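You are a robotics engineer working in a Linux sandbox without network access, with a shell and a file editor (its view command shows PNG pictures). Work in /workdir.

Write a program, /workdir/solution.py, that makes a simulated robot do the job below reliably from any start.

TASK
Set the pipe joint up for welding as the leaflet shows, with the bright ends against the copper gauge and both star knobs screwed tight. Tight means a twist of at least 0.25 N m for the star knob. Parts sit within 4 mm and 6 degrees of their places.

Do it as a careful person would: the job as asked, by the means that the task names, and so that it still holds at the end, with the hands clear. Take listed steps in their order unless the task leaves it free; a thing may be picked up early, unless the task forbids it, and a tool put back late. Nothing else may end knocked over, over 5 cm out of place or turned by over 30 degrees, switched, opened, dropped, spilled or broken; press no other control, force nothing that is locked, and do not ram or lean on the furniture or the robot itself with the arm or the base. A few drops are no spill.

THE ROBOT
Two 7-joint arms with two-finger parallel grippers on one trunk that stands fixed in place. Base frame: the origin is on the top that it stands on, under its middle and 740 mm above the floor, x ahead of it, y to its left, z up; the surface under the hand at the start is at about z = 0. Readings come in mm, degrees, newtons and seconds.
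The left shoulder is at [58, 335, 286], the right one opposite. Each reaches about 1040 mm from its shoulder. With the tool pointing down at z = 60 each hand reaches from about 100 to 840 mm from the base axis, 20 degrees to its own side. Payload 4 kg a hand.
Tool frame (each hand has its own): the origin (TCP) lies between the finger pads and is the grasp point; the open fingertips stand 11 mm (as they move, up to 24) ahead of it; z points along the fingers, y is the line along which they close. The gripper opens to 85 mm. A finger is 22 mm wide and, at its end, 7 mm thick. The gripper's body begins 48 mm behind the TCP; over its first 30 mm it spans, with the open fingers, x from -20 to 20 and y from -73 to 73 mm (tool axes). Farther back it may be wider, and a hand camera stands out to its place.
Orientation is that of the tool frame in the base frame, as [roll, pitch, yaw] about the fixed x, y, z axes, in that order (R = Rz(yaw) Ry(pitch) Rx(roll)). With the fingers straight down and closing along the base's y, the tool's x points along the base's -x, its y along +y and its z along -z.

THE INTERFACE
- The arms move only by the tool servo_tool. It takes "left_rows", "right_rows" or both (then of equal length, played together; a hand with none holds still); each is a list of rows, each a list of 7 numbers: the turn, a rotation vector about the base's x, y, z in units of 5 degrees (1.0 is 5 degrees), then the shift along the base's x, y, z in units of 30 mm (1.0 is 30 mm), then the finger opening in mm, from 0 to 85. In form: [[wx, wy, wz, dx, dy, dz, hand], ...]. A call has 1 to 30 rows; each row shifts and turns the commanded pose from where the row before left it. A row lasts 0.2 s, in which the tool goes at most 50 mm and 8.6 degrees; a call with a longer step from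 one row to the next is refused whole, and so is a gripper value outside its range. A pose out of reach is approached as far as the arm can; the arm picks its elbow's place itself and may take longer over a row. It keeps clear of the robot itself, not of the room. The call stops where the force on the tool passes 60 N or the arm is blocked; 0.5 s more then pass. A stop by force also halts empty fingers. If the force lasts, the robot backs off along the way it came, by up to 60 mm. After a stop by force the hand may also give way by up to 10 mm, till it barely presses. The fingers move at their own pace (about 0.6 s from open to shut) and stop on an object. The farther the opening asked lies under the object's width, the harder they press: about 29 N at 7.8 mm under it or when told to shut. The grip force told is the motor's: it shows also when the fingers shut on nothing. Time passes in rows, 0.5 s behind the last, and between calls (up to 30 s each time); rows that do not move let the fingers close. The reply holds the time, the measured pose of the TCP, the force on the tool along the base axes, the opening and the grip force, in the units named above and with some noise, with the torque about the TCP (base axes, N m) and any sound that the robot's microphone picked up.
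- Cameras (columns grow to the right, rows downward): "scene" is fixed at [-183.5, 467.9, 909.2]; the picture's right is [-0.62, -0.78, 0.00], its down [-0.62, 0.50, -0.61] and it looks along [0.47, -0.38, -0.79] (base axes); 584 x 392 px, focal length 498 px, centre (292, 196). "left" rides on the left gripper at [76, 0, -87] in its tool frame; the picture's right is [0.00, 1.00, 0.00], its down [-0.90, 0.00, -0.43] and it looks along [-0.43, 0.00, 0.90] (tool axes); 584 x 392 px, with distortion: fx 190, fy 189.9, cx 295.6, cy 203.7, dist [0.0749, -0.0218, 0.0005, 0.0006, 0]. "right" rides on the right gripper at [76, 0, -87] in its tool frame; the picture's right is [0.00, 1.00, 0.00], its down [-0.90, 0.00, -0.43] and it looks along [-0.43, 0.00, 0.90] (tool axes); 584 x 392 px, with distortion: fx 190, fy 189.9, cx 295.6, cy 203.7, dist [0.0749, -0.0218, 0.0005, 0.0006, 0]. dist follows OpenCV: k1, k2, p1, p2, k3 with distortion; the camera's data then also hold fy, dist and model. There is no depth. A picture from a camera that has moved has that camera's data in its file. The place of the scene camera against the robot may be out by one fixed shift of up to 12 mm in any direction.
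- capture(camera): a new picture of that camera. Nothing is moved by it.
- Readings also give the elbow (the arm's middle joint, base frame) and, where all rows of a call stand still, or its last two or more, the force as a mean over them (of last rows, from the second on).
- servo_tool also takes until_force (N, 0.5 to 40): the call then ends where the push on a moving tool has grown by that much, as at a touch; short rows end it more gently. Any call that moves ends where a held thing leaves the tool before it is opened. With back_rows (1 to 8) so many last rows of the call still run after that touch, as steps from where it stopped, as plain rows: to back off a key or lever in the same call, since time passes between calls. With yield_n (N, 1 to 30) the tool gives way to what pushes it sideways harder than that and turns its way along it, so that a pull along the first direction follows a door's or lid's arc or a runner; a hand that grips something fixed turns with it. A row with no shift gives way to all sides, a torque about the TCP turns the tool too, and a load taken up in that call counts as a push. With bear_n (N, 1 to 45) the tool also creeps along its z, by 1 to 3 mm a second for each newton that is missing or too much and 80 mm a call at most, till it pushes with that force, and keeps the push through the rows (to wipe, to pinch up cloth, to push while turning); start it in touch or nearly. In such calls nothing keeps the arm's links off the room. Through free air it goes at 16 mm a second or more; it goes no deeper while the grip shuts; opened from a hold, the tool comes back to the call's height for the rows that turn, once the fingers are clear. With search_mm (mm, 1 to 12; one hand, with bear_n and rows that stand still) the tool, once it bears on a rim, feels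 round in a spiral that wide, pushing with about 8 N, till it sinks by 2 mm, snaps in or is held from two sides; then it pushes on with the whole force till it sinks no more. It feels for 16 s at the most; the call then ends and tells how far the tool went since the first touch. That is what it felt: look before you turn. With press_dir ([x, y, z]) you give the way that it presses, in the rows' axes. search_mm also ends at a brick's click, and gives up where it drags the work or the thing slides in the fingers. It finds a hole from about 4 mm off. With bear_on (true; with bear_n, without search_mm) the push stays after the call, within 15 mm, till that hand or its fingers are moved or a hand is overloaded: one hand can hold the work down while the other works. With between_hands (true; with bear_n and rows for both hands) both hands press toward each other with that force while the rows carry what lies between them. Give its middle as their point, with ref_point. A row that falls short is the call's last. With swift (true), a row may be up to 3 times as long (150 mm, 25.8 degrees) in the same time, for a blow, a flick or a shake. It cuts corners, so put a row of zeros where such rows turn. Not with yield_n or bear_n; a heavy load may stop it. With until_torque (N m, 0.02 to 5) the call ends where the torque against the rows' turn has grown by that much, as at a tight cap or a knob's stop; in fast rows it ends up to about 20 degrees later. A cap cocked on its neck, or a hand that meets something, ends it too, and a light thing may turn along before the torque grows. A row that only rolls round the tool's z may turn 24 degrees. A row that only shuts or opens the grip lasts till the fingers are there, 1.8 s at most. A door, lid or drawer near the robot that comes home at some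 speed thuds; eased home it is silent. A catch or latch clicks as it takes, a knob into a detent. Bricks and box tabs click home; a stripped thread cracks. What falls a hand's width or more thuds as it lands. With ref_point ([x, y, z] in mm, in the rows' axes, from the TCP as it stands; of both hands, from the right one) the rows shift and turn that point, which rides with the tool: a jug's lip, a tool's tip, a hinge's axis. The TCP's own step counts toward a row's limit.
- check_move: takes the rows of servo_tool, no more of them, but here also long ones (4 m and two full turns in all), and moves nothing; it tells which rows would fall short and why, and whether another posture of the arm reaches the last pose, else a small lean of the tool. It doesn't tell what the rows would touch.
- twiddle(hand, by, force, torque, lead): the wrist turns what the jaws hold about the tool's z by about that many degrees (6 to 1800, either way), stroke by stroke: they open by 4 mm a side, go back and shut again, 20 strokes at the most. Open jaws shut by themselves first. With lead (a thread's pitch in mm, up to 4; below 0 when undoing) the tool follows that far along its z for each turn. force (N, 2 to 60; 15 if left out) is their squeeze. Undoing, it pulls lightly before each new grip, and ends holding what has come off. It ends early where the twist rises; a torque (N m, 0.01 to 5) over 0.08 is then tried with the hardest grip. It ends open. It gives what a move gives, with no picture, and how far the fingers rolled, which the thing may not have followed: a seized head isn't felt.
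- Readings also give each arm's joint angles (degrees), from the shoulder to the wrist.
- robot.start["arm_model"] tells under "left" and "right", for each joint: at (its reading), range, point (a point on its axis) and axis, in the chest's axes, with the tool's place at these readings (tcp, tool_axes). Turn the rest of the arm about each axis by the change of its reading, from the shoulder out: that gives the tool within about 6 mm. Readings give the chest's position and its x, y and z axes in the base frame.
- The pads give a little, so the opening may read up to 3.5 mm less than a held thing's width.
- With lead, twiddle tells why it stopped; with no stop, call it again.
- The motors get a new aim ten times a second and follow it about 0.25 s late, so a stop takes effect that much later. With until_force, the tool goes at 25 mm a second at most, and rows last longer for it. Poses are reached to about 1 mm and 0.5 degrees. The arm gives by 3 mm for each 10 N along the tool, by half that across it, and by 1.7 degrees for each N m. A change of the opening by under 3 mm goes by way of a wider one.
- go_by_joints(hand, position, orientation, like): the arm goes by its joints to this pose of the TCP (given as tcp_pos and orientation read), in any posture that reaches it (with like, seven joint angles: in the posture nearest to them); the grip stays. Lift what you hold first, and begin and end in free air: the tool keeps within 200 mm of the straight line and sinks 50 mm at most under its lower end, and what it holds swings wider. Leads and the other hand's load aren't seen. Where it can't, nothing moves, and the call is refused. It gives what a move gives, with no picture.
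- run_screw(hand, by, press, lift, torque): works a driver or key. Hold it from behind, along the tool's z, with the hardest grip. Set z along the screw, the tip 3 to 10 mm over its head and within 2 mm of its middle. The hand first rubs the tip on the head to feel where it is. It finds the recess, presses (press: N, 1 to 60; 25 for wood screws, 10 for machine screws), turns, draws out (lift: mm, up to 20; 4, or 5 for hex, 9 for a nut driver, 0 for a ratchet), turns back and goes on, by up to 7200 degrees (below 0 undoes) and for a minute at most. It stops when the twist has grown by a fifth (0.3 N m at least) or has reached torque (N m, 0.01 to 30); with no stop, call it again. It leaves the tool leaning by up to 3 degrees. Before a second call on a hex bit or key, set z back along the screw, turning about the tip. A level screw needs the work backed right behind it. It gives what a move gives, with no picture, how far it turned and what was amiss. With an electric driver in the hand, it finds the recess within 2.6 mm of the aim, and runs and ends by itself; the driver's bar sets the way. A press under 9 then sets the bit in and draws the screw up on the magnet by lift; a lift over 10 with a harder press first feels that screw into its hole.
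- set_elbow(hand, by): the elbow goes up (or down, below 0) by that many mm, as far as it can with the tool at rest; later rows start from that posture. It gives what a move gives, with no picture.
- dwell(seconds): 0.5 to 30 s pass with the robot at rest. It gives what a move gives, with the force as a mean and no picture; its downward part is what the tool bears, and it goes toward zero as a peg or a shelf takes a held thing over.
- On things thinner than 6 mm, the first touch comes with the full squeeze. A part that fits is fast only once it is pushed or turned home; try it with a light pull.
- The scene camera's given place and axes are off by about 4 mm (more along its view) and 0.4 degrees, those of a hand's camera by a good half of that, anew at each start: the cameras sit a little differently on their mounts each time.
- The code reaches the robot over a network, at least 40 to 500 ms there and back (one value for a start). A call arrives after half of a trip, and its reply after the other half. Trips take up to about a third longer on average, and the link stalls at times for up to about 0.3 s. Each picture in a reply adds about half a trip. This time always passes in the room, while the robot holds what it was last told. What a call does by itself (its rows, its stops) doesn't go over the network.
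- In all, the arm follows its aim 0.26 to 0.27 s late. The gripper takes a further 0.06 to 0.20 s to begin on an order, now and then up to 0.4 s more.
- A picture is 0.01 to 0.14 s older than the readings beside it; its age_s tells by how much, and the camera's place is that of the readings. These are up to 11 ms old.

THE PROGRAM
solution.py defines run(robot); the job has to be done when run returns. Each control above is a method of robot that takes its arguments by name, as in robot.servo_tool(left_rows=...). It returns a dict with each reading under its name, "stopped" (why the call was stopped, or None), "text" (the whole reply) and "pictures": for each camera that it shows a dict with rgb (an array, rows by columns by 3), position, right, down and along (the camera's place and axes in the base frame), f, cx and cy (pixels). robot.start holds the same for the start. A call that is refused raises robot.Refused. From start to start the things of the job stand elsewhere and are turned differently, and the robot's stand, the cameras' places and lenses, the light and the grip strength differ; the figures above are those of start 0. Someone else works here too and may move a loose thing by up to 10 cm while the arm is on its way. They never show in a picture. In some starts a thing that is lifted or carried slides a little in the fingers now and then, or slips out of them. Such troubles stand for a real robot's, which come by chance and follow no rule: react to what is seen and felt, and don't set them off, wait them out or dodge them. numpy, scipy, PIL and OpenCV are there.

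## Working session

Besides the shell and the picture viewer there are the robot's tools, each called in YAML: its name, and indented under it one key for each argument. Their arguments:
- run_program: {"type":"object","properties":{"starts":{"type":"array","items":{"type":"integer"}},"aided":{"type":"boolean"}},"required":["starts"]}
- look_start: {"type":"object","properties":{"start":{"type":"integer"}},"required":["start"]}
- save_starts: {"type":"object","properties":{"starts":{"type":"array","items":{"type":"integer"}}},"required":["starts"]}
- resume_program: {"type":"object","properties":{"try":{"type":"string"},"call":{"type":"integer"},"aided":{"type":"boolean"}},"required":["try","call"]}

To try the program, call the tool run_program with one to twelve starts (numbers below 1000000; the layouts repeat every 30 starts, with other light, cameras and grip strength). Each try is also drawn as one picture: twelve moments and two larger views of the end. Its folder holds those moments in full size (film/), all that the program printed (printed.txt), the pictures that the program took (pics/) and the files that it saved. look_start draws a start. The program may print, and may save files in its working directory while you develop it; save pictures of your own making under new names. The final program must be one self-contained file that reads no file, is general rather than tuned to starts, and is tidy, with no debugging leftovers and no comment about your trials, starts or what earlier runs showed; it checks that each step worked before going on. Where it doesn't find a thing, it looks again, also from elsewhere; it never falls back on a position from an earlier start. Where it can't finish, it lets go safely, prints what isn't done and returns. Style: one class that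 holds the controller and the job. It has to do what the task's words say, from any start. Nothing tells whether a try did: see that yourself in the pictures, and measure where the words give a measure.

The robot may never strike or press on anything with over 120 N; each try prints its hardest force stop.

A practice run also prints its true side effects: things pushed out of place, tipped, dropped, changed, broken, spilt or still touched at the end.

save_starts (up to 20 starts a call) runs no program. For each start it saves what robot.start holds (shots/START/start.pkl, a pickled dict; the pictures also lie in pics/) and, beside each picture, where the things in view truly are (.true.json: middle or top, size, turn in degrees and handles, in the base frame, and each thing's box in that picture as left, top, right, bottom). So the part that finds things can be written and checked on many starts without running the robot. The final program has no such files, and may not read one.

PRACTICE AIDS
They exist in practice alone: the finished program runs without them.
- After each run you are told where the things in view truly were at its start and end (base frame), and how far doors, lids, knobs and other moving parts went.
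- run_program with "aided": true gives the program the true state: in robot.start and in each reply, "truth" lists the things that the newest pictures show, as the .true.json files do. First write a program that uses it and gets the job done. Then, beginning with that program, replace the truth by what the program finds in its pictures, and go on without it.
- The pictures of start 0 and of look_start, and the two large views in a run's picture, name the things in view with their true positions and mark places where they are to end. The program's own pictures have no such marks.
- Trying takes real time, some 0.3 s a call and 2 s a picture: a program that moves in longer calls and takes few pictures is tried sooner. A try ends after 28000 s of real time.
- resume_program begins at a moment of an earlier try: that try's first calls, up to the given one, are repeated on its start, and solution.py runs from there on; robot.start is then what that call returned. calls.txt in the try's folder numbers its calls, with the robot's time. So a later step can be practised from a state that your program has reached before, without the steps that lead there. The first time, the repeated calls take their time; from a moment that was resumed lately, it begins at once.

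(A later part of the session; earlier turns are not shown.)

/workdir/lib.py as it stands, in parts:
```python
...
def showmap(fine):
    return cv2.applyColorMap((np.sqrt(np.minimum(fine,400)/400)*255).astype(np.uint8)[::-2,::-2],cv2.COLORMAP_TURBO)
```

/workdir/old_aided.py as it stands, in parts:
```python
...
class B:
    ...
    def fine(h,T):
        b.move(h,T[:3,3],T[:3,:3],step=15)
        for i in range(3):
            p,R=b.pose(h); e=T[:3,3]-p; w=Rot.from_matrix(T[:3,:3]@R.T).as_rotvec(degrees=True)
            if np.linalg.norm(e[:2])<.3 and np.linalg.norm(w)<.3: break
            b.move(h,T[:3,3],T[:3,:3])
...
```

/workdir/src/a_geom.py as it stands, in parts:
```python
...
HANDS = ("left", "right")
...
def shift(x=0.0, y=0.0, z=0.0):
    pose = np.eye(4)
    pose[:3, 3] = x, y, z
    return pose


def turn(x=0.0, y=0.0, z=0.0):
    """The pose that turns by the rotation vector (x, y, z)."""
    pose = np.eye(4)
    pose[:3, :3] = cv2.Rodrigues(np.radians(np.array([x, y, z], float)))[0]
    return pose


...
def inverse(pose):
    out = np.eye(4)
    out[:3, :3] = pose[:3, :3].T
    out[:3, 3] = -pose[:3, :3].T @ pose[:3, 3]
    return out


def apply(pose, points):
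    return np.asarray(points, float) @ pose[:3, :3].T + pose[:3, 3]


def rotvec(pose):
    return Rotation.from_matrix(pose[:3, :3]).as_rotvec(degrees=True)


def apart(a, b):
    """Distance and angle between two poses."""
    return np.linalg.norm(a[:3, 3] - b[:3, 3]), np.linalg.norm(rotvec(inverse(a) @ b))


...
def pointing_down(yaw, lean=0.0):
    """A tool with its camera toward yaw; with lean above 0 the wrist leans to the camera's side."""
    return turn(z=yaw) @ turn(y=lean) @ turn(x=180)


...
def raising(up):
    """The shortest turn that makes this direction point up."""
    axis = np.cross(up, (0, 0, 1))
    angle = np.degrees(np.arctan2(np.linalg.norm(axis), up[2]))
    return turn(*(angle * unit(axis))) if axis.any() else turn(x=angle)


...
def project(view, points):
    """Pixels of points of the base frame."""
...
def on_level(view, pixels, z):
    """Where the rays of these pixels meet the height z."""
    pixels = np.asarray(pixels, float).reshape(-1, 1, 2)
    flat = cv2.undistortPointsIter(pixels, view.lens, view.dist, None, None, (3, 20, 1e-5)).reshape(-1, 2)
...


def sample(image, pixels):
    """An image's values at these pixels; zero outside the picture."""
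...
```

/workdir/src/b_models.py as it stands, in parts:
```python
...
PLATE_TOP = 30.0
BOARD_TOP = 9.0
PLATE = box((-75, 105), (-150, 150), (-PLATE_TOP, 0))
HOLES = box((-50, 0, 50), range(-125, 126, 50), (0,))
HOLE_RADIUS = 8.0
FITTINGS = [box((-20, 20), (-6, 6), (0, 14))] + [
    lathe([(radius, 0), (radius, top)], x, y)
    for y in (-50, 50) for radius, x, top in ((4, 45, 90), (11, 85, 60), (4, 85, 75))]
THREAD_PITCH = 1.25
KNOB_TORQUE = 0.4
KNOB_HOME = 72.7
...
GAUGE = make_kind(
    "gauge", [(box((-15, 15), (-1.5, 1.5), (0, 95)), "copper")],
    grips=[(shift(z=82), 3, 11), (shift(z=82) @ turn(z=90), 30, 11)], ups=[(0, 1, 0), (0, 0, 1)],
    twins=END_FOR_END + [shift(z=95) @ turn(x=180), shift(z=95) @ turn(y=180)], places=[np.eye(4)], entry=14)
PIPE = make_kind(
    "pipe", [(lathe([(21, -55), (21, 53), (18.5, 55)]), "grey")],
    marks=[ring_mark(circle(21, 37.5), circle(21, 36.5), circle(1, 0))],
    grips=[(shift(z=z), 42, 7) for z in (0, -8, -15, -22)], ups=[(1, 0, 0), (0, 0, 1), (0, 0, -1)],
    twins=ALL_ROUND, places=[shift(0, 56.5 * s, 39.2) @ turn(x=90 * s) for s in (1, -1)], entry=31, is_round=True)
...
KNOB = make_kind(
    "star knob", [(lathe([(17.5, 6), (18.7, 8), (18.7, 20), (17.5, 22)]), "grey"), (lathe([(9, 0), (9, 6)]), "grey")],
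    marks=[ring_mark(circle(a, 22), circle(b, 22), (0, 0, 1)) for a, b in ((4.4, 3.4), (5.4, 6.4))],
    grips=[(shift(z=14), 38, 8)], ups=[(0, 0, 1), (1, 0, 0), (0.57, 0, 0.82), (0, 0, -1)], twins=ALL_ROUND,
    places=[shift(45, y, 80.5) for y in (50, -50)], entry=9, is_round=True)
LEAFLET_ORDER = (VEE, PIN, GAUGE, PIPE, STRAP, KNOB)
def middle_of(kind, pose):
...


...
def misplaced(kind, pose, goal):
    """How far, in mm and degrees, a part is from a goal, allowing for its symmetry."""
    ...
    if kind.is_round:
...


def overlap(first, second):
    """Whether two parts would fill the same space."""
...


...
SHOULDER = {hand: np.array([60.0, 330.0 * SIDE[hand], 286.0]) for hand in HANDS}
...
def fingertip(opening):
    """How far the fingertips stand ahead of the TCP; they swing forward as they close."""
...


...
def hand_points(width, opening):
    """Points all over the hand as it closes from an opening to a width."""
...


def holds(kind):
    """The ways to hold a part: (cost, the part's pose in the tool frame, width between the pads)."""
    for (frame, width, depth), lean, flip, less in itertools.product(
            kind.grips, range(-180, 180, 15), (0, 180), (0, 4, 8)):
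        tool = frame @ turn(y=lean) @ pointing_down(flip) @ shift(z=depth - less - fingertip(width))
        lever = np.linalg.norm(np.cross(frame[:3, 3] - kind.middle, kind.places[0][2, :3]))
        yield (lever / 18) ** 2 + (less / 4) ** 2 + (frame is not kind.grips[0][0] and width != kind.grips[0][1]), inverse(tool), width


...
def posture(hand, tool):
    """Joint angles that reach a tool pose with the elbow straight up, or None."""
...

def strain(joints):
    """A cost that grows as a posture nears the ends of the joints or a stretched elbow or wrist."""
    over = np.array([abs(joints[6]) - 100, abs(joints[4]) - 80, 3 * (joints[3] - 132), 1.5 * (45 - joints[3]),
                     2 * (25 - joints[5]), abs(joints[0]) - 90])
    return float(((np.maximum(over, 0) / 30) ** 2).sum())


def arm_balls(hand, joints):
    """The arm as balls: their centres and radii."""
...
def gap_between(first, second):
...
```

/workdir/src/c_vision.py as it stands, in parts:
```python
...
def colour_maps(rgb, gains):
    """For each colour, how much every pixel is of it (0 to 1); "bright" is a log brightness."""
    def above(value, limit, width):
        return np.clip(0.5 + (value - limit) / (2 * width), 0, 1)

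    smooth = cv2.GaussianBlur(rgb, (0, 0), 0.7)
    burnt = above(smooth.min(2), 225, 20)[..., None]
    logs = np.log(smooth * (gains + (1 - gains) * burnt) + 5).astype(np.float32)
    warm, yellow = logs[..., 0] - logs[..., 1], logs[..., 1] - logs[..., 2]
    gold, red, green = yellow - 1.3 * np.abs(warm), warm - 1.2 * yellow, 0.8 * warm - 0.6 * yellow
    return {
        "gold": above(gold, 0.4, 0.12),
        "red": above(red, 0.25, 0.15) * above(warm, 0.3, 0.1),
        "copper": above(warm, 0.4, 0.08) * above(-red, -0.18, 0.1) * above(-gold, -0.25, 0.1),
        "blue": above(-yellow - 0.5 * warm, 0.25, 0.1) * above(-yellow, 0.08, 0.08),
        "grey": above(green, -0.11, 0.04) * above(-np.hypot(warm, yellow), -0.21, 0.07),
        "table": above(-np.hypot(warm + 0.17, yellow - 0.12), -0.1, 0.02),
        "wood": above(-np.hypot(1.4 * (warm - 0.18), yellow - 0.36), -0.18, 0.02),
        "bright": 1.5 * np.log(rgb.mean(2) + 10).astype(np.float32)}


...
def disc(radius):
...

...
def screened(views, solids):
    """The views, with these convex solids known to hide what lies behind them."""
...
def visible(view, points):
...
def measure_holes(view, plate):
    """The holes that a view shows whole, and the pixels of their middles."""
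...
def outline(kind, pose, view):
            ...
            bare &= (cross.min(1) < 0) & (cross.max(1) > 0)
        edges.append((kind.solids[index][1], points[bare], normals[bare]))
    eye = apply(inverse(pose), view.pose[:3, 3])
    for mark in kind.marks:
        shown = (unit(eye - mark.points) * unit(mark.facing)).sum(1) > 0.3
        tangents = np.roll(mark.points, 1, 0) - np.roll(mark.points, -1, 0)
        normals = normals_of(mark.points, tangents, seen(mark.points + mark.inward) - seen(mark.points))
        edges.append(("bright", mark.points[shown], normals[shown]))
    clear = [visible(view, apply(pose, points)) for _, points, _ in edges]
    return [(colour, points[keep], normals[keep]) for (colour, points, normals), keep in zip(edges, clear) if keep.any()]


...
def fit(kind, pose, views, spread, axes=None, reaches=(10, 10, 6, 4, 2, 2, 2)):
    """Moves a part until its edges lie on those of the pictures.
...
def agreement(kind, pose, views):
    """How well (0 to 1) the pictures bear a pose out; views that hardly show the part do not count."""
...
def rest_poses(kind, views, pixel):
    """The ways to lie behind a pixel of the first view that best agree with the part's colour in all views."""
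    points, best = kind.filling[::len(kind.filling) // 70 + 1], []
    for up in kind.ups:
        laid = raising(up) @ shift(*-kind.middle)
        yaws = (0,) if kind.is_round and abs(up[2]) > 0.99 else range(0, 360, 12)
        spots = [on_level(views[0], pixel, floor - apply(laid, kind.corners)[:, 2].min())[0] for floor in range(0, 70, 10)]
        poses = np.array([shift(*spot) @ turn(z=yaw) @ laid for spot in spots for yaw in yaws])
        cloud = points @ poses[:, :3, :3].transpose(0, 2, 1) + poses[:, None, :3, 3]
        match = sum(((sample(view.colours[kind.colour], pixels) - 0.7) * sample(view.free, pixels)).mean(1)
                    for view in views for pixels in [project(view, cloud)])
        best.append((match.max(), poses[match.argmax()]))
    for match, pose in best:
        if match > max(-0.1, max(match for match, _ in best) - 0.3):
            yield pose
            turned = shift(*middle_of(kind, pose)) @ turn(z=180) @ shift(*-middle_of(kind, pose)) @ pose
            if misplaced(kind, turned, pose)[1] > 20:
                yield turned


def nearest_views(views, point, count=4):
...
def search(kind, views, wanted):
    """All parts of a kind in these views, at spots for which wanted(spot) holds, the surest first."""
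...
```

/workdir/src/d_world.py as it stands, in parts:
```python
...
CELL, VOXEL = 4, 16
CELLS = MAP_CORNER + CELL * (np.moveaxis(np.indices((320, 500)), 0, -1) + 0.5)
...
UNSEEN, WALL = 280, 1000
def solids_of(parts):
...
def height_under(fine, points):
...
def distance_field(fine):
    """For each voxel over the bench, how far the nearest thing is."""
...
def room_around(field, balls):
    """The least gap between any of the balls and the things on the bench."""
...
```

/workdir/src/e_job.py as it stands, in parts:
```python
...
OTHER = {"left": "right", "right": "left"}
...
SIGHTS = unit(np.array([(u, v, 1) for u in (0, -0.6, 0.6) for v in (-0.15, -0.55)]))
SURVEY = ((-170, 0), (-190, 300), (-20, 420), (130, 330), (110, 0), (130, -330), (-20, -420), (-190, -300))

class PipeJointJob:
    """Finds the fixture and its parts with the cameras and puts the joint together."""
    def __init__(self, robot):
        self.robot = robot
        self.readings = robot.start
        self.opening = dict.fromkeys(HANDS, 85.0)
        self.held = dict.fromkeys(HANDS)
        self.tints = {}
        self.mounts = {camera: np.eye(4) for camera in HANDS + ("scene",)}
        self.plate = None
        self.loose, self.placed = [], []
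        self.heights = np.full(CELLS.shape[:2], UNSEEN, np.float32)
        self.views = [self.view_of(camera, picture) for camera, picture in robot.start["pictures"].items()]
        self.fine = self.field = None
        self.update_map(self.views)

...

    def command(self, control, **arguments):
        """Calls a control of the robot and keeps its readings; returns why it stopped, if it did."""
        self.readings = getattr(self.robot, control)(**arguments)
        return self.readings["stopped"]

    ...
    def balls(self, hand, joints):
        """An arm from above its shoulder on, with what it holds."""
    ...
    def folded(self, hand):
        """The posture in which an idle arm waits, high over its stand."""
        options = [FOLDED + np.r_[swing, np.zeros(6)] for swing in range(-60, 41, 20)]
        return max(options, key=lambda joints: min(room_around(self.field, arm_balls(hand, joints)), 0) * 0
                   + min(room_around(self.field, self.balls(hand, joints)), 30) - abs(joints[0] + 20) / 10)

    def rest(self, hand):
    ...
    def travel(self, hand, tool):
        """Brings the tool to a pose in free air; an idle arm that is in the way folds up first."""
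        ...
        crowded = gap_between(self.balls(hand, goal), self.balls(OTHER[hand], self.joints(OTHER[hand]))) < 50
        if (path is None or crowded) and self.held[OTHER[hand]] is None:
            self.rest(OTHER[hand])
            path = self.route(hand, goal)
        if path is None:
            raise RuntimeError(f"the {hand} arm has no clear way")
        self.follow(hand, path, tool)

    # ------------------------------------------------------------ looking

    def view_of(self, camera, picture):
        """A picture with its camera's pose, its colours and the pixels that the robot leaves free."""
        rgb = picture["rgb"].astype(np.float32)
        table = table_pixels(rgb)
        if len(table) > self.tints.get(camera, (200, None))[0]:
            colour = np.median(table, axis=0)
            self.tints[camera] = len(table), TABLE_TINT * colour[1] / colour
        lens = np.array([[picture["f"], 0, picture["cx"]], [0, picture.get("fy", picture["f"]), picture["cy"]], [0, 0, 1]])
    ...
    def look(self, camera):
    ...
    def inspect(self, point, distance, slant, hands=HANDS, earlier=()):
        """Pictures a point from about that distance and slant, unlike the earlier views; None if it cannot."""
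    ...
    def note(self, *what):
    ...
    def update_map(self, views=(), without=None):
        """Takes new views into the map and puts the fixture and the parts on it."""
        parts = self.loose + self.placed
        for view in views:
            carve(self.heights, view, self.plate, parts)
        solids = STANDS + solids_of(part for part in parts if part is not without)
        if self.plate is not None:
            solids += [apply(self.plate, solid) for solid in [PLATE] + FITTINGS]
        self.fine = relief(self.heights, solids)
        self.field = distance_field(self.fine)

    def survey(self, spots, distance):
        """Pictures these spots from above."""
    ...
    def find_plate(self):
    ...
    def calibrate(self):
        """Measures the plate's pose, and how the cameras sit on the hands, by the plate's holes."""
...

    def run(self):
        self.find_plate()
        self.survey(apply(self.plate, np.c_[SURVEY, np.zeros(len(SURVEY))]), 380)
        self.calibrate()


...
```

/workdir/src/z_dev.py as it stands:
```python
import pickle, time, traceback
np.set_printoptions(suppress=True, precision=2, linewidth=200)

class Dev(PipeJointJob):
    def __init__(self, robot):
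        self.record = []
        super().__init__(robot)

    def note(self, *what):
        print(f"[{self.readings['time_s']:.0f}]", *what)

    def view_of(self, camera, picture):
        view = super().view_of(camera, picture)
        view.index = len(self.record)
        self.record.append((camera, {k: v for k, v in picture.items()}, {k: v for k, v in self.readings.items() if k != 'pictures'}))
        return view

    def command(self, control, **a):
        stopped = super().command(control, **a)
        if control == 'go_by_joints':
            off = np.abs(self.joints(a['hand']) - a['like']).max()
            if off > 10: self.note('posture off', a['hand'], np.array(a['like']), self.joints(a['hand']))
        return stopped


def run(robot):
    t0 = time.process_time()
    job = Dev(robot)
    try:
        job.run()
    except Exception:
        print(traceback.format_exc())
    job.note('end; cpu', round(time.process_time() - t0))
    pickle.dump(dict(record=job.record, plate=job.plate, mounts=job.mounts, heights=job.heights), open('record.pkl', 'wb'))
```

View /workdir/v/m.png

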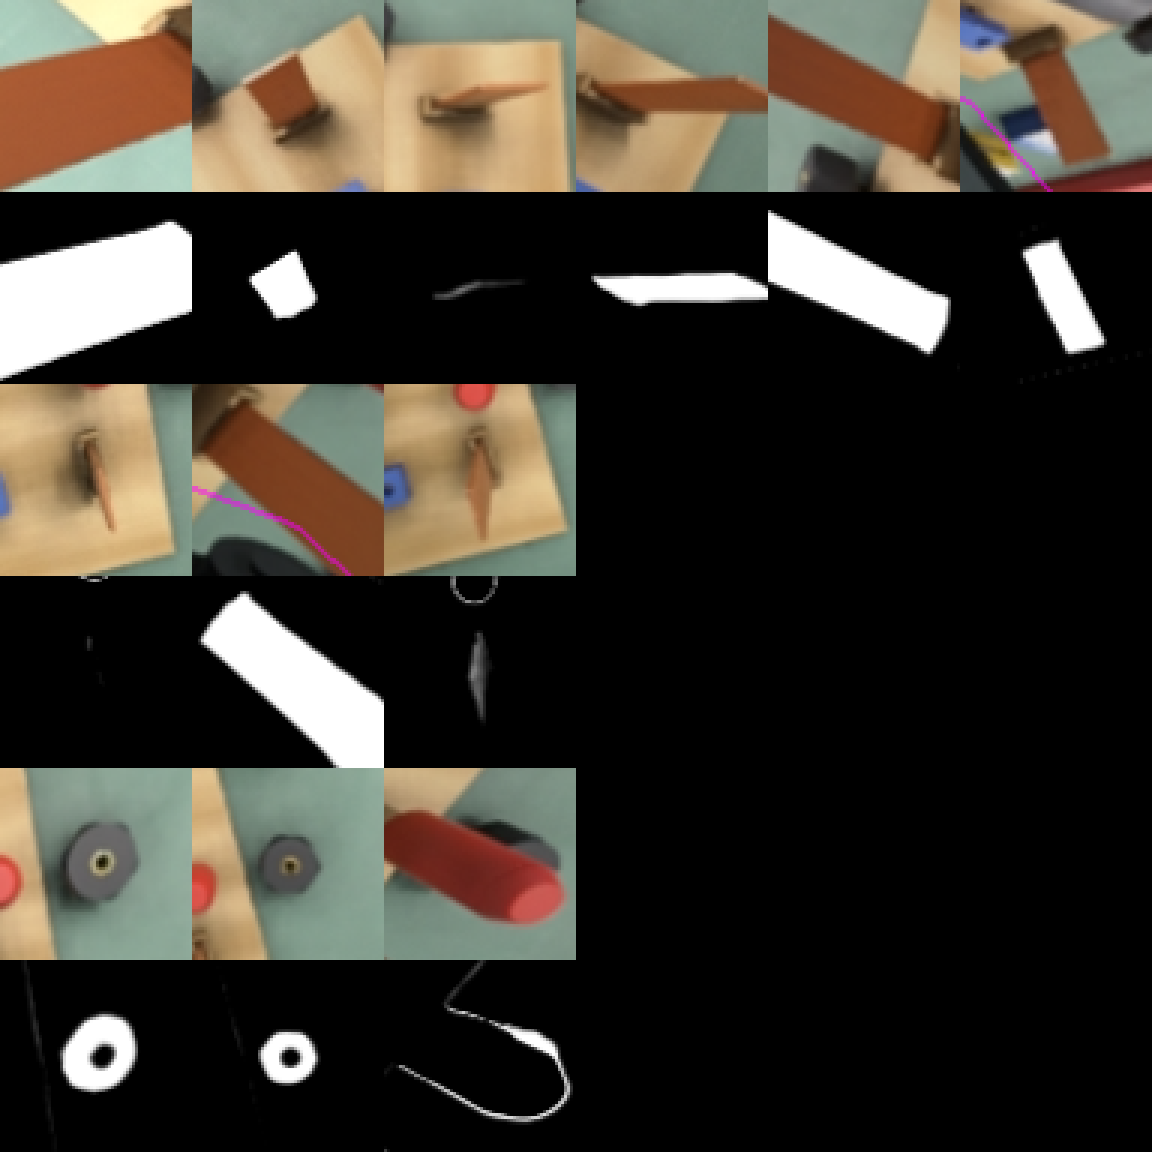

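```bash
cd /workdir && python3 - <<'E'
s=open('src/c_vision.py').read()
s=s.replace("points, best = kind.filling[::len(kind.filling) // 70 + 1], []","points, best = 0.85 * kind.filling[::len(kind.filling) // 70 + 1] + 0.15 * kind.middle, []")
s=s.replace('''        match = sum(((sample(view.colours[kind.colour], pixels) - 0.7) * sample(view.free, pixels)).mean(1)
                    for view in views for pixels in [project(view, cloud)])
''','''        shares = [((sample(view.colours[kind.colour], pixels) - 0.5) * sample(view.free, pixels)).mean(1)
                  for view in views for pixels in [project(view, cloud)]]
        match = shares[0] + np.maximum(shares, -0.1).sum(0)
''')
s=s.replace("if match > max(-0.1, max(match for match, _ in best) - 0.3):","if match > max(0.3, 0.6 * max(match for match, _ in best)):")
s=s.replace("above(warm, 0.4, 0.08) * above(-red","above(warm, 0.37, 0.08) * above(-red")
open('src/c_vision.py','w').write(s)
E
python3 t7.py runs/008_start0 runs/008_start9 | cut -c1-130 | sed 's/tries 0//'
```

```text
0 vee block 4.6
     score 0.79  err [-0.59 -0.98  0.35] tilt 0/0 yaw -115/65 at [190. 185.  23.]
     score 0.77  err [-0.04  0.11  1.15] tilt 1/0 yaw 91/-89 at [ 272. -200.   35.]
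     score 0.35  err [424.52 400.9    7.14] tilt 99/0 yaw -88/65 at [616. 587.  30.]
0 stop pin 1.6
     score 0.85  err [-0.64 -1.61  0.17] tilt 90/90 yaw -112/156 at [289. 479.  12.]
     score 0.75  err [-0.94  0.12  1.36] tilt 2/0 yaw -62/-95 at [ 415. -332.   41.]
     score 0.43  err [  57.78 -132.99   -7.23] tilt 174/0 yaw -23/-95 at [ 474. -465.   33.]
0 gauge 0.4
     score 0.71  err [-1.29 -1.55 12.61] tilt 1/0 yaw 5/-89 at [433. 412.  70.]
     score 0.40  err [-109.38  395.34  -38.91] tilt 82/0 yaw 120/-89 at [325. 809.  18.]
0 pipe 3.3
     score 0.97  err [-1.06 -0.61  0.36] tilt 90/90 yaw -88/1 at [355. 301.  30.]
     score 0.91  err [-0.14 -0.11 -0.16] tilt 89/90 yaw 91/-179 at [ 356. -204.   30.]
     score 0.53  err [-423.63  160.    -15.99] tilt 90/90 yaw 90/1 at [-68. 462.  14.]
0 clamp strap 4.1
     score 0.98  err [-0.66 -0.09  0.21] tilt 2/0 yaw 91/1 at [ 436. -203.   25.]
     score 0.92  err [-0.28 -0.27 -0.42] tilt 3/0 yaw 91/1 at [436. 304.  25.]
0 star knob 18.1
     score 0.83  err [-0.56 -0.75  1.29] tilt 4/10 yaw 61/-98 at [ 225. -366.   13.]
     score 0.79  err [-0.11 -1.25  0.8 ] tilt 35/35 yaw -88/154 at [377. 462.  16.]
     score 0.52  err [303.88 124.72  21.99] tilt 35/35 yaw 176/154 at [681. 588.  37.]
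9 vee block 6.2
     score 0.82  err [-0.79  0.6  -0.34] tilt 1/0 yaw -5/175 at [ 114. -214.   23.]
     score 0.73  err [-0.47  0.97 -0.21] tilt 1/0 yaw 60/60 at [ 356. -440.   23.]
     score 0.26  err [125.5  510.11  -2.  ] tilt 178/0 yaw 58/175 at [241. 295.  21.]
9 stop pin 0.9
     score 0.83  err [-1.05  0.68 -0.22] tilt 1/0 yaw 112/77 at [178.  12.  40.]
     score 0.83  err [-0.18  0.16 -0.61] tilt 1/0 yaw -62/-133 at [ 447. -462.   30.]
     score 0.46  err [-213.    348.24  -24.74] tilt 88/0 yaw 47/77 at [-34. 359.  15.]
9 gauge 0.3
     score 0.34  err [-405.38  159.29  -37.33] tilt 93/0 yaw 52/-45 at [-179.  201.   20.]
     score 0.29  err [-378.21  173.31  -14.11] tilt 93/0 yaw 140/-45 at [-152.  215.   43.]
9 pipe 3.5
     score 0.95  err [ 0.05  0.74 -0.53] tilt 89/90 yaw 134/-136 at [ 616. -457.   29.]
     score 0.94  err [-0.65  0.37  0.07] tilt 90/90 yaw -45/45 at [246. -92.  30.]
     score 0.64  err [ 68.88 201.88 -13.22] tilt 90/90 yaw -45/-136 at [ 685. -256.   17.]
9 clamp strap 2.2
     score 0.97  err [-0.2   1.47 -1.01] tilt 1/0 yaw 134/44 at [ 674. -401.   24.]
     score 0.97  err [-0.51  0.81 -0.51] tilt 1/0 yaw 135/45 at [303. -34.  24.]
     score 0.48  err [-114.65  271.93   -3.54] tilt 76/0 yaw 127/45 at [189. 237.  21.]
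9 star knob 13.9
     score 0.83  err [ 0.14  0.95 -0.43] tilt 2/0 yaw -116/-163 at [ 484. -683.   11.]
     score 0.82  err [-0.68 -0.69  5.95] tilt 1/0 yaw -174/86 at [141.  57.  17.]
     score 0.57  err [  9.84 187.43   5.02] tilt 90/0 yaw -114/86 at [152. 245.  16.]
```

```bash
cd /workdir && python3 - <<'E'
s=open('src/c_vision.py').read()
s=s.replace('''    clear = [visible(view, apply(pose, points)) for _, points, _ in edges]
''','''    hidden_below = HOLDER_TOP + 9 if kind is GAUGE and abs(pose[2, 2]) > 0.9 else -np.inf
    clear = [visible(view, apply(pose, points)) & (apply(pose, points)[:, 2] > hidden_below) for _, points, _ in edges]
''')
open('src/c_vision.py','w').write(s)
s=open('src/b_models.py').read()
s=s.replace("BOARD_TOP = 9.0\n","BOARD_TOP = 9.0\nHOLDER_TOP = 23.0\n")
s=s.replace("""        yield (lever / 18) ** 2 + (less / 4) ** 2 + (frame is not kind.grips[0][0] and width != kind.grips[0][1]), inverse(tool), width
""","""        yield (lever / 18) ** 2 + (less / 4) ** 2 + (width != kind.grips[0][1]), inverse(tool), width
""")
s=s.replace('''def strain(joints):''','''def stances(hand, tools):
    """Those tool poses that the arm reaches from above, the easiest first: (cost, pose, joints)."""
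    tools = np.asarray(tools)
    leans, rolls = np.degrees(np.arccos(np.clip(-tools[:, 2, 2], -1, 1))), np.degrees(np.arcsin(tools[:, 2, 1].clip(-1, 1)))
    options = [((lean / 35) ** 2 + (roll / 20) ** 2, tool, posture(hand, tool))
               for lean, roll, tool in zip(leans, rolls, tools) if lean < 63]
    return sorted(((cost + strain(joints), tool, joints) for cost, tool, joints in options if joints is not None),
                  key=lambda option: option[0])


def strain(joints):''')
open('src/b_models.py','w').write(s)

s=open('src/e_job.py').read()
s=s.replace('''        return max(options, key=lambda joints: min(room_around(self.field, arm_balls(hand, joints)), 0) * 0
                   + min(room_around(self.field, self.balls(hand, joints)), 30) - abs(joints[0] + 20) / 10)
''','''        return max(options, key=lambda joints: min(room_around(self.field, self.balls(hand, joints)), 30)
                   - abs(joints[0] + 20) / 10)
''')
s=s.replace('''        self.loose, self.placed = [], []
''','''        self.loose, self.placed, self.decoys, self.failed = [], [], [], []
''')
s=s.replace('''        self.fine = self.field = None
''','''        self.fine = self.field = self.margins = None
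''')
s=s.replace('''        self.field = distance_field(self.fine)
''','''        self.field = distance_field(self.fine)
        self.margins = list(itertools.accumulate((2, 3, 5), lambda fine, by: cv2.dilate(fine, disc(by)), initial=self.fine))
''')
s=s.replace('''    # ------------------------------------------------------------ looking
''','''    def glide(self, hand, goal, step=30.0, **guards):
        """Moves the tool straight to a pose, by rows of that many mm; returns why it stopped, if it did."""
        now = self.tool(hand)
        way, spin = goal[:3, 3] - now[:3, 3], rotvec(goal @ inverse(now))
        count = int(max(np.linalg.norm(way) / step, np.linalg.norm(spin) / 6)) + 1
        row = [*(spin / count / 5).tolist(), *(way / count / 30).tolist(), self.opening[hand]]
        for done in range(0, count, 30):
            stopped = self.command("servo_tool", **{hand + "_rows": [row] * min(30, count - done)}, **guards)
            if stopped:
                return stopped
        return None

    def align(self, hand, goal, step=30.0, **guards):
        """Glides to a pose in free air and corrects what is left."""
        for _ in range(3):
            stopped = self.glide(hand, goal, step, **guards)
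            if stopped:
                raise RuntimeError(f"the {hand} hand was stopped: {stopped}")
            distance, angle = apart(self.tool(hand), goal)
            if distance < 0.5 and angle < 0.35:
                return
        if distance > 3 or angle > 2:
            raise RuntimeError(f"the {hand} hand fell short of its aim")

    def set_fingers(self, hand, opening):
        self.opening[hand] = float(opening)
        self.command("servo_tool", **{hand + "_rows": [[0, 0, 0, 0, 0, 0, self.opening[hand]]] * 2})

    def press_down(self, hand, force, **extras):
        rows = [[0, 0, 0, 0, 0, 0, self.opening[hand]]] * 4
        self.command("servo_tool", **{hand + "_rows": rows}, bear_n=force, press_dir=[0, 0, -1], **extras)

    def clear_above(self, hand, tool, least=0):
        """The lowest pose over this one at which the arm and its load are free to travel, or None."""
        for height in range(least, 260, 15):
            joints = posture(hand, shift(z=height) @ tool)
            if joints is None:
                break
            if room_around(self.field, self.balls(hand, joints)) > 10:
                return shift(z=height) @ tool
        return None

    def rise(self, hand):
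        """Lifts the hand, and what it holds, straight up into free air."""
        tool = self.tool(hand)
        above = self.clear_above(hand, tool)
        stopped = self.glide(hand, shift(z=80) @ tool if above is None else above, 20)
        if stopped:
            raise RuntimeError(f"the {hand} hand was stopped as it rose: {stopped}")

    def let_go(self, hand, opening):
        """Opens the fingers a little, draws them back along their line and rises."""
        self.set_fingers(hand, opening)
        self.held[hand] = None
        self.glide(hand, self.tool(hand) @ shift(z=-STANDOFF), 12)
        self.rise(hand)

    # ------------------------------------------------------------ looking
''')
s=s.replace('''SURVEY = (''','''STANDOFF = 40
SURE = 0.62
SURVEY = (''')
a=s.index("    def run(self):")
s=s[:a]+'''    def plate_in_place(self, views):
        """Whether the views show the plate's holes where they were measured."""
        gaps = []
        for view in screened(views, solids_of(self.placed)):
            holes, pixels = measure_holes(view, self.plate)
            if len(holes):
                gaps.extend(np.linalg.norm(on_level(view, pixels, PLATE_TOP) - apply(self.plate, holes), axis=1))
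        self.note("holes", len(gaps), np.round(np.median(gaps), 2) if gaps else None)
        return len(gaps) >= 2 and np.median(gaps) < 2

    def screens(self, point, but):
        """The solids near a point that can hide a part."""
        others = [part for part in self.loose + self.placed
                  if part not in but and np.linalg.norm(middle_of(part.kind, part.pose) - point) < 160]
        near_plate = np.linalg.norm(self.plate[:3, 3] - point) < 260
        return solids_of(others) + [apply(self.plate, solid) for solid in [PLATE] + FITTINGS if near_plate]

    def missing(self, kind, parts):
        return len(kind.places) - sum(part.kind is kind for part in parts)

    def take_stock(self, kinds):
        """Searches the survey's pictures for those parts that are not accounted for."""
        lowest = cv2.erode(self.fine, np.ones((81, 81)))
        views = [view for view in self.views if view.camera != "scene"]

        def could_lie_at(spot):
            return height_under(lowest, spot) <= PLATE_TOP + 1 and height_under(self.fine, spot) <= UNSEEN and (
                np.abs(apply(inverse(self.plate), spot)[:2]) < (420, 640)).all()

        for kind in kinds:
            if self.missing(kind, self.loose + self.placed):
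                for part in search(kind, views, could_lie_at):
                    if part.score > SURE and self.missing(kind, self.loose + self.placed) and not any(
                            overlap(part, other) for other in self.loose + self.placed + self.decoys):
                        self.loose.append(part)
                        self.note("found", kind.name, middle_of(kind, part.pose), round(part.score, 2))
        return not any(self.missing(kind, self.loose + self.placed) for kind in kinds)

    def hunt(self, kinds):
        """Looks over the bench from ever new sides until all parts of these kinds are found."""
        spots = apply(self.plate, np.c_[SURVEY, np.zeros(len(SURVEY))])
        for spot in np.vstack([spots, spots]):
            if self.take_stock(kinds):
                return
            view = self.inspect(spot, 330, 30, HANDS, nearest_views(self.views, spot, 3))
            self.views += [view] * (view is not None)

    def locate(self, part):
        """Measures a loose part from close by; it may have been moved. Returns it, or None if it is not there."""
        kind, spot, views = part.kind, middle_of(part.kind, part.pose), []
        for _ in range(5):
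            view = self.inspect(spot, 200, 30, HANDS, views[-2:])
            if view is None:
                break
            views.append(view)
            if len(views) < 2:
                continue
            alike = [other for other in self.loose if other.kind is kind]
            found = search(kind, screened(views[-3:], self.screens(spot, alike)), lambda at: np.linalg.norm(at - spot) < 190)
            found = [each for each in found if each.score > SURE and not any(
                overlap(each, other) for other in self.loose + self.placed if other is not part)]
            self.note("locate", kind.name, spot, [(middle_of(kind, each.pose), round(each.score, 2)) for each in found])
            if not found:
                continue
            nearest = min(found, key=lambda each: np.linalg.norm(middle_of(kind, each.pose) - spot))
            moved = np.linalg.norm(middle_of(kind, nearest.pose) - spot)
            part.pose, spot = nearest.pose, middle_of(kind, nearest.pose)
            if moved < 40:
                self.refresh_map(part, views[-2:])
                return part
            views = views[-1:]
        self.loose.remove(part)
        self.decoys.append(part)
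        return None

    def refresh_map(self, part, views):
        """Maps the ground round a part anew, in case something has been put there; the part itself is left off."""
        near = np.nonzero(np.linalg.norm(CELLS - middle_of(part.kind, part.pose)[:2], axis=2) < 90)
        ground = np.c_[CELLS[near], self.heights[near]]
        seen = tuple(index[np.all([visible(view, ground) for view in views], axis=0)] for index in near)
        self.heights[seen] = np.maximum(self.heights[seen], 45)
        self.update_map(views, without=part)

    # ------------------------------------------------------------ planning

    def crowding(self, hand, tool, joints, width, opening):
        """A cost for how near the hand comes to things at a pose and on its way there; endless if it would touch."""
        points = np.vstack([apply(tool @ shift(z=-back), hand_points(width, opening)) for back in (0, STANDOFF / 2, STANDOFF)])
        free = [(points[:, 2] > height_under(margin, points) + 1.5).all() for margin in self.margins[1:]]
        if not free[0]:
            return np.inf
        centres, radii = self.balls(hand, joints)
        if room_around(self.field, (centres[:-7], radii[:-7])) < 5 or gap_between(
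                (centres, radii), arm_balls(OTHER[hand], self.folded(OTHER[hand]))) < 10:
            return np.inf
        if self.clear_above(hand, tool @ shift(z=-STANDOFF)) is None or posture(hand, shift(z=110) @ tool) is None:
            return np.inf
        tried = sum(4 for other, pose in self.failed if other == hand and (np.array(apart(pose, tool)) < (6, 10)).all())
        return (3, 0.7, 0)[sum(free) - 1] + tried

    def best_stance(self, hand, options, width, spares, bound=np.inf):
        """The cheapest of the stances in which the hand fits: (cost, pose, opening), the cost endless if none does."""
        best = np.inf, None, None
        for (cost, tool, joints), (rank, spare) in itertools.product(options, enumerate(spares)):
            if cost + rank < min(bound, best[0]):
                opening = min(width + spare, 85)
                best = min(best, (cost + rank + self.crowding(hand, tool, joints, width, opening), tool, opening),
                           key=lambda option: option[0])
        return best

    def plan(self, part, goals):
        """The best hand and hold that take a part to one of the goals, or None."""
        kind, options = part.kind, []
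        sources = part.pose @ np.array(kind.twins)
        for (cost, hold, width), hand in itertools.product(holds(kind), HANDS):
            picks = stances(hand, sources @ inverse(hold))
            puts = picks and stances(hand, goals @ inverse(hold))
            if puts:
                options.append((cost + picks[0][0] + puts[0][0], cost, hand, hold, width, picks, puts))
        best, bound = None, 30
        for least, cost, hand, hold, width, picks, puts in sorted(options, key=lambda option: option[0]):
            if least >= bound:
                break
            pick_cost, pick, opening = self.best_stance(hand, picks, width, (18, 9), bound - cost - puts[0][0])
            put_cost, put, _ = self.best_stance(hand, puts, width, (7,), bound - cost - pick_cost)
            if cost + pick_cost + put_cost < bound:
                bound = cost + pick_cost + put_cost
                best = SimpleNamespace(kind=kind, hand=hand, hold=hold, width=width, opening=opening, pick=pick, goal=put @ hold)
                best.cost = (cost, pick_cost, put_cost)
        return best

    def open_places(self, kind):
        """The poses, twins and all, in which a part of this kind is still wanted on the plate."""
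        places = [self.plate @ place for place in kind.places]
        return np.array([place @ twin for place in places for twin in kind.twins if not any(
            part.kind is kind and misplaced(kind, part.pose, place)[0] < 20 for part in self.placed)])

    def spare_places(self, kind, up):
        """Poses in which a part can lie on a free patch of the table that both arms reach."""
        room = CELL * ndimage.distance_transform_edt(self.fine[::CELL, ::CELL] == 0)
        reach = np.array([np.linalg.norm(CELLS - SHOULDER[hand][:2], axis=2) for hand in HANDS])
        merit = np.minimum(room, 80) - 0.2 * np.maximum(np.abs(reach - 450) - 150, 0).sum(0) - 1000 * (room < 45)
        spot = CELLS.reshape(-1, 2)[merit.argmax()]
        laid = raising(up) @ shift(*-kind.middle)
        laid = shift(z=-apply(laid, kind.corners)[:, 2].min()) @ laid
        return np.array([shift(*spot) @ turn(z=yaw) @ laid @ twin for yaw in range(0, 360, 30) for twin in kind.twins])

    # ------------------------------------------------------------ handling

    def still_holds(self, hand):
        return abs(self.readings[hand + "_opening"] - self.held[hand].width + 0.5) < min(4.5, 0.5 * self.held[hand].width)

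    def check_hold(self, hand):
        if not self.still_holds(hand):
            raise RuntimeError(f"the {self.held[hand].kind.name} is not in the {hand} hand")

    def pick_up(self, part, plan):
        """Takes a part, after a last look that it is still there."""
        hand, standoff = plan.hand, plan.pick @ shift(z=-STANDOFF)
        self.travel(hand, self.clear_above(hand, standoff))
        self.set_fingers(hand, plan.opening)
        self.align(hand, standoff, until_force=8)
        views = screened([self.look(hand)], self.screens(middle_of(part.kind, part.pose), [part]))
        seen = fit(part.kind, part.pose, views, (3, 3, 0.2, 0.2, 0.2, 2), reaches=(6, 4, 2, 2))
        score = agreement(part.kind, seen, views * 2)
        self.note("last look", misplaced(part.kind, seen, part.pose), round(score, 2))
        if score < 0.35 or misplaced(part.kind, seen, part.pose)[0] > 3.5:
            self.failed.append((hand, plan.pick))
            raise RuntimeError(f"the {part.kind.name} is no longer where it was")
        stopped = self.glide(hand, plan.pick, 5, until_force=4)
        if apart(self.tool(hand), plan.pick)[0] > 3:
            self.failed.append((hand, plan.pick))
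            raise RuntimeError(f"the fingers did not get round the {part.kind.name}: {stopped}")
        if stopped:
            self.glide(hand, self.tool(hand) @ shift(z=-1.5))
        error = (inverse(self.tool(hand)) @ plan.pick)[:3, 3]
        self.set_fingers(hand, 0)
        plan.hold = shift(error[0], 0, error[2]) @ plan.hold
        self.held[hand] = plan
        self.loose.remove(part)
        self.note("gripped", self.readings[hand + "_opening"], self.readings[hand + "_gripper_force"], error, self.readings[hand + "_ft_force"])
        if not self.still_holds(hand):
            self.failed.append((hand, plan.pick))
            self.loose.append(part)
            self.let_go(hand, plan.opening)
            raise RuntimeError(f"the grip on the {part.kind.name} failed")
        self.glide(hand, shift(z=24) @ self.tool(hand), 6)
        self.rise(hand)
        self.check_hold(hand)

    def measure_hold(self, hand):
        """Measures with both hands' cameras how a part sits in the fingers."""
        load, tool = self.held[hand], self.tool(hand)
        kind, guess = load.kind, self.tool(hand) @ load.hold
        side = self.inspect(middle_of(kind, guess) - (0, 0, 15), 220, 62, [OTHER[hand]])
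        views = screened([view for view in (side, self.look(hand)) if view is not None], self.screens(guess[:3, 3], []))
        self.check_hold(hand)
        tool, best = self.tool(hand), (0, None)
        for sink, swing in itertools.product((0, 7, 14), (0, -12, 12, -26, 26)):
            pivot = tool @ shift(z=fingertip(load.width) - 8)
            start = shift(z=-sink) @ pivot @ turn(y=swing) @ inverse(pivot) @ tool @ load.hold
            pose = fit(kind, start, views, (3, 0.4, 4, 0.5, 5, 0.5), tool)
            best = max(best, (agreement(kind, pose, (views * 2)[:2]), pose), key=lambda option: option[0])
            if best[0] > 0.7:
                break
        self.note("in hand", len(views), round(best[0], 2), None if best[1] is None else
                  (middle_of(kind, inverse(tool) @ best[1]) - middle_of(kind, load.hold), rotvec(inverse(tool) @ best[1] @ inverse(load.hold))))
        if best[0] < 0.4:
            raise RuntimeError(f"the {kind.name} cannot be made out in the fingers")
        load.hold = inverse(tool) @ best[1]
        return views

    def carry(self, hand):
        """Brings the held part over its goal."""
        load = self.held[hand]
        above = self.clear_above(hand, load.goal @ inverse(load.hold), load.kind.entry)
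        if above is None:
            raise RuntimeError(f"there is no room over the place of the {load.kind.name}")
        self.travel(hand, above)
        self.check_hold(hand)

    def aim(self, hand):
        """The tool pose that puts the held part, as it now sits in the fingers, at its goal."""
        load = self.held[hand]
        tools = [load.goal @ twin @ inverse(load.hold) for twin in load.kind.twins]
        near = [tool for tool in tools if apart(tool, self.tool(hand))[1] < 50]
        options = [(cost + apart(tool, self.tool(hand))[1] / 5, tool, joints) for cost, tool, joints in stances(hand, near or tools)]
        self.held[hand] = None
        _, tool, _ = self.best_stance(hand, options, load.width, (4,))
        self.held[hand] = load
        if tool is None:
            raise RuntimeError(f"the {load.kind.name} has slid too far in the fingers")
        return tool

    def insert(self, hand):
        """Lowers the held part into its place; returns whether it went home."""
        load, home = self.held[hand], self.aim(hand)
        kind = load.kind
        if kind is PIPE:
            inward = load.goal[:3, 2]
            home = shift(*(inward * (0.6 if self.missing(PIPE, self.placed) == 1 else -0.2))) @ home
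            above = shift(*(-10 * inward)) @ home
            self.align(hand, shift(z=self.tool(hand)[2, 3] - home[2, 3]) @ above)
            self.align(hand, shift(z=kind.entry + 2) @ above, 10, until_force=6)
            self.align(hand, shift(z=kind.entry + 2) @ home, 3)
        else:
            self.align(hand, shift(z=self.tool(hand)[2, 3] - home[2, 3]) @ home)
            self.align(hand, shift(z=kind.entry + 4) @ home, 10, until_force=6)
        self.check_hold(hand)
        stopped = self.glide(hand, shift(z=home[2, 3] - self.tool(hand)[2, 3] - 3) @ self.tool(hand), 2, until_force=4)
        self.note("touch", self.tool(hand)[:3, 3] - home[:3, 3], self.readings[hand + "_ft_force"], bool(stopped))
        self.press_down(hand, 8)
        self.note("pressed", self.tool(hand)[:3, 3] - home[:3, 3], self.readings[hand + "_ft_force"])
        if self.tool(hand)[2, 3] - home[2, 3] > 4 and kind is not PIPE:
            self.press_down(hand, 10, search_mm=4)
            self.note("searched", self.tool(hand)[:3, 3] - home[:3, 3], self.readings["text"][-250:])
        self.check_hold(hand)
        return self.tool(hand)[2, 3] - home[2, 3] < 2.5

    def put_in_place(self, hand):
        """Sets the held part in its place and checks that it sits there."""
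        load = self.held[hand]
        self.carry(hand)
        for _ in range(4):
            self.plate_in_place(self.measure_hold(hand))
            if self.insert(hand):
                break
            self.rise(hand)
        else:
            raise RuntimeError(f"the {load.kind.name} does not go into its place")
        part = SimpleNamespace(kind=load.kind, pose=load.goal)
        self.placed.append(part)
        self.update_map()
        self.let_go(hand, load.width + 7)
        self.verify([part], [self.look(camera) for camera in HANDS])
        if part.kind is KNOB:
            self.tighten(part)

    def verify(self, parts, views):
        for part in parts:
            kind = part.kind
            clear = screened(views, self.screens(middle_of(kind, part.pose), [part]))
            pose = fit(kind, part.pose, clear, (2, 2, 2, 2, 2, 2), reaches=(6, 4, 2, 2))
            self.note("verify", kind.name, round(agreement(kind, pose, clear), 2), middle_of(kind, pose) - middle_of(kind, part.pose), round(misplaced(kind, pose, part.pose)[1], 1))

    def set_aside(self, hand):
        """Puts the held part down on the table."""
        load = self.held[hand]
        self.carry(hand)
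        self.glide(hand, shift(z=-12) @ load.goal @ inverse(load.hold), 4, until_force=3)
        self.loose.append(SimpleNamespace(kind=load.kind, pose=self.tool(hand) @ load.hold))
        self.update_map()
        self.let_go(hand, load.width + 7)

    def tighten(self, knob):
        """Screws a knob that sits on its stud down until it is tight."""
        width = KNOB.grips[0][1]
        self.update_map(without=knob)
        tools = [knob.pose @ shift(z=7) @ pointing_down(yaw) @ shift(z=-fingertip(width)) for yaw in range(0, 360, 15)]
        options = {hand: self.best_stance(hand, [(cost + abs(joints[6]) / 40, tool, joints) for cost, tool, joints in stances(
            hand, tools)], width, (14,)) for hand in HANDS}
        hand = min(HANDS, key=lambda hand: options[hand][0] + np.linalg.norm(self.tool(hand)[:3, 3] - knob.pose[:3, 3]) / 200)
        _, tool, opening = options[hand]
        self.update_map()
        self.travel(hand, self.clear_above(hand, tool))
        self.set_fingers(hand, opening)
        self.align(hand, tool, 8, until_force=5)
        for _ in range(8):
            stopped = self.command("twiddle", hand=hand, by=720, force=15, torque=KNOB_TORQUE, lead=THREAD_PITCH)
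            self.note("twiddle", self.tool(hand)[:3, 3] - tool[:3, 3], self.joints(hand)[6], self.readings[hand + "_opening"], stopped, self.readings["text"][-200:])
            if stopped:
                break
        knob.pose = shift(z=PLATE_TOP + KNOB_HOME - knob.pose[2, 3]) @ knob.pose
        self.update_map()
        self.let_go(hand, opening)
        self.verify([knob], [self.look(camera) for camera in HANDS])

    def recover(self):
        """After a setback: frees the hands, and notes where a lost part is to be looked for."""
        for hand in HANDS:
            load = self.held[hand]
            if load is not None and self.still_holds(hand):
                self.rise(hand)
                for up in load.kind.ups[:2]:
                    self.held[hand] = None
                    options = stances(hand, self.spare_places(load.kind, up) @ inverse(load.hold))
                    _, tool, _ = self.best_stance(hand, options, load.width, (7,))
                    self.held[hand] = load
                    if tool is not None:
                        load.goal = tool @ load.hold
                        self.set_aside(hand)
                        break
            elif load is not None:
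                self.held[hand] = None
                spot = middle_of(load.kind, self.tool(hand) @ load.hold)
                self.loose.append(SimpleNamespace(kind=load.kind, pose=shift(*spot[:2], 25) @ shift(*-load.kind.middle)))
                self.update_map()
            self.rise(hand)

    def add_part(self, kind):
        """Takes one part of a kind to its place, or to a spot from which it can be taken there."""
        if not any(part.kind is kind for part in self.loose):
            self.hunt([kind])
        parts = [part for part in self.loose if part.kind is kind]
        if not parts:
            raise RuntimeError(f"no {kind.name} was found")
        part = self.locate(parts[0])
        if part is None:
            return
        plan = self.plan(part, self.open_places(kind))
        direct = plan is not None
        for up in kind.ups[:2]:
            plan = plan or self.plan(part, self.spare_places(kind, up))
        if plan is None:
            self.loose.append(self.loose.pop(self.loose.index(part)))
            raise RuntimeError(f"no hand can take the {kind.name}")
        self.note("plan", kind.name, plan.hand, direct, np.array(plan.cost), plan.width, plan.opening, plan.pick[:3, 2], (plan.goal @ inverse(plan.hold))[:3, 2],
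                  posture(plan.hand, plan.pick), posture(plan.hand, plan.goal @ inverse(plan.hold)))
        self.pick_up(part, plan)
        if direct:
            self.put_in_place(plan.hand)
        else:
            self.set_aside(plan.hand)

    def run(self):
        self.find_plate()
        self.survey(apply(self.plate, np.c_[SURVEY, np.zeros(len(SURVEY))]), 380)
        self.calibrate()
        self.hunt(LEAFLET_ORDER)
        self.heights[:] = UNSEEN
        self.update_map([view for view in self.views if view.camera != "scene"])
        for kind in LEAFLET_ORDER:
            for _ in range(7):
                if not self.missing(kind, self.placed):
                    break
                try:
                    self.add_part(kind)
                except (RuntimeError, self.robot.Refused) as trouble:
                    self.note("TROUBLE", trouble)
                    self.recover()
            else:
                print("not done:", kind.name)
                break
        for hand in HANDS:
            self.rest(hand)


def run(robot):
    PipeJointJob(robot).run()
'''
s=s.replace("if part not in but and","if all(part is not other for other in but) and")
s=s.replace("self.loose.remove(part)","self.loose = [other for other in self.loose if other is not part]")
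s=s.replace("self.loose.append(self.loose.pop(self.loose.index(part)))","self.loose.sort(key=lambda other: other is part)")
open('src/e_job.py','w').write(s)
s=open('src/z_dev.py').read()
s=s.replace('''print(f"[{self.readings['time_s']:.0f}]", *what)''','''self.log.append(' '.join([f"[{self.readings['time_s']:.0f} v{len(self.record)} c{self.calls}]"] + [str(w).replace('np.float64', '').replace('array', '') for w in what]))
        if what[0] in ('TROUBLE', 'end; cpu'): print(self.log[-1][:160])''')
s=s.replace("        self.record = []\n","        self.record, self.log, self.calls, self.marks = [], [], -3, []\n")
s=s.replace("        view.index =","        self.calls += 1\n        view.index =")
s=s.replace("        stopped = super().command","        self.calls += 1\n        stopped = super().command")
s=s.replace("    pickle.dump(dict(record","    open('log.txt', 'w').write('\\n'.join(job.log) + '\\n')\n    pickle.dump(dict(marks=job.marks, record")
s=s.replace('''    def command(''','''    def state(self):
        import copy
        parts = lambda ps: [(p.kind.name, p.pose.copy()) for p in ps]
        return dict(view=len(self.record), loose=parts(self.loose), placed=parts(self.placed), heights=self.heights.astype(np.int16), plate=self.plate,
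                    held={h: l and (l.kind.name, l.hold.copy(), l.width, l.goal) for h, l in self.held.items()})

    def plan(self, part, goals):
        self.marks.append(('plan', part.kind.name, part.pose.copy(), self.state()))
        return super().plan(part, goals)

    def measure_hold(self, hand):
        self.marks.append(('hold', hand, None, self.state()))
        return super().measure_hold(hand)

    def verify(self, parts, views):
        self.marks.append(('verify', [v.index for v in views], None, self.state()))
        return super().verify(parts, views)

    def command(''')
s=s.replace("np.set_printoptions(suppress=True, precision=2,","np.set_printoptions(suppress=True, precision=1,")
open('src/z_dev.py','w').write(s)
E
cat > t9.py <<'E'
from lib import *
import sys
for path in sys.argv[1:]:
    j=load(path); j.note=lambda *a:None; j.heights[:]=UNSEEN; j.update_map(j.views[1:])
    t=time.time(); print(j.take_stock(LEAFLET_ORDER),time.time()-t)
    j.heights[:]=UNSEEN; j.update_map([v for v in j.views if v.camera!='scene']); cv2.imwrite('v/m.png',showmap(j.fine))
    for k in LEAFLET_ORDER:
        for p in [p for p in j.loose if p.kind is k]:
            j.update_map(without=p); t=time.time(); pl=j.plan(p,j.open_places(k))
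            if pl is None: print(k.name,'NO PLAN',middle_of(k,p.pose)); pl=SimpleNamespace(goal=j.open_places(k)[0])
            else: print(k.name,round(time.time()-t,1),pl.hand,np.array(pl.cost),pl.width,pl.opening,pl.pick[:3,2],(pl.goal@inverse(pl.hold))[:3,2],middle_of(k,pl.hold).round())
            j.loose=[o for o in j.loose if o is not p]; j.placed.append(SimpleNamespace(kind=k,pose=pl.goal))
E
python3 t9.py runs/008_start9 runs/008_start0
```

```text
False 26.60120677947998
vee block 0.4 left [1.63 0.69 0.88] 50 68 [-0.27  0.03 -0.96] [ 0.18 -0.18 -0.97] [22. -0. 19.]
vee block 0.3 right [1.63 0.18 0.88] 50 68 [ 0.13  0.22 -0.97] [-0.18  0.18 -0.97] [-22.  -0.  19.]
stop pin 0.3 left [0. 0. 0.] 24 42 [-0.01  0.02 -1.  ] [-0.  0. -1.] [ 0. -0. 19.]
stop pin 0.2 right [0. 0. 0.] 24 42 [ 0.   -0.01 -1.  ] [-0.  0. -1.] [ 0. -0. 19.]
pipe 0.7 right [1.69 0.2  0.18] 42 60 [-0.19  0.19 -0.96] [ 0.18 -0.18 -0.97] [-14.   0.  23.]
pipe 0.9 right [1.49 0.19 0.7 ] 42 60 [-0.  0. -1.] [-0.  0. -1.] [-22.   0.  15.]
clamp strap 0.1 left [0.05 0.   0.7 ] 24 42 [ 0.01  0.02 -1.  ] [-0.  0. -1.] [-4.  0. 16.]
clamp strap 0.1 right [0.05 0.26 1.02] 24 42 [-0.18  0.21 -0.96] [ 0.18  0.18 -0.97] [-4. -0. 17.]
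star knob 0.3 right [0. 0. 0.] 38 56 [-0.01 -0.03 -1.  ] [-0.  0. -1.] [ 0. -0. 19.]
star knob 0.2 right [0. 0. 0.] 38 56 [-0.02 -0.   -1.  ] [-0.  0. -1.] [ 0. -0. 19.]
True 35.20373797416687
vee block 0.5 right [1.63 0.18 0.88] 50 68 [-0.11 -0.23 -0.97] [-0.   -0.26 -0.97] [-22.  -0.  19.]
vee block 0.5 left [1.63 0.17 0.88] 50 68 [ 0.01  0.25 -0.97] [-0.    0.26 -0.97] [-22.  -0.  19.]
stop pin 0.2 left [1.   1.63 3.58] 24 42 [-0.27 -0.65 -0.71] [ 0.5   0.5  -0.71] [-2. -0. 22.]
stop pin 0.2 right [0. 0. 0.] 24 42 [ 0.01 -0.02 -1.  ] [-0.  0. -1.] [ 0. -0. 19.]
gauge 0.1 left [0.01 0.   0.  ] 3 21 [-0.    0.01 -1.  ] [-0.  0. -1.] [ 0.  1. 48.]
pipe 1.5 left [1.49 0.33 0.7 ] 42 60 [ 0. -0. -1.] [-0.  0. -1.] [-22.   0.  15.]
pipe 0.9 right [1.49 0.21 0.7 ] 42 60 [-0.    0.01 -1.  ] [-0.  0. -1.] [-22.   0.  15.]
clamp strap 0.1 right [0.05 0.   0.7 ] 24 42 [-0.01 -0.   -1.  ] [-0.  0. -1.] [ 4. -0. 16.]
clamp strap 0.1 left [0.05 0.09 0.7 ] 24 42 [ 0.05 -0.   -1.  ] [-0.  0. -1.] [ 4. -0. 16.]
star knob 0.3 left [0.   0.77 0.18] 38 56 [-0.08 -0.14 -0.99] [ 0.25 -0.07 -0.97] [-1. -0. 19.]
star knob 0.3 left [1.   0.13 0.18] 38 56 [ 0.   -0.21 -0.98] [ 0.25 -0.07 -0.97] [-1. -0. 23.]
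```

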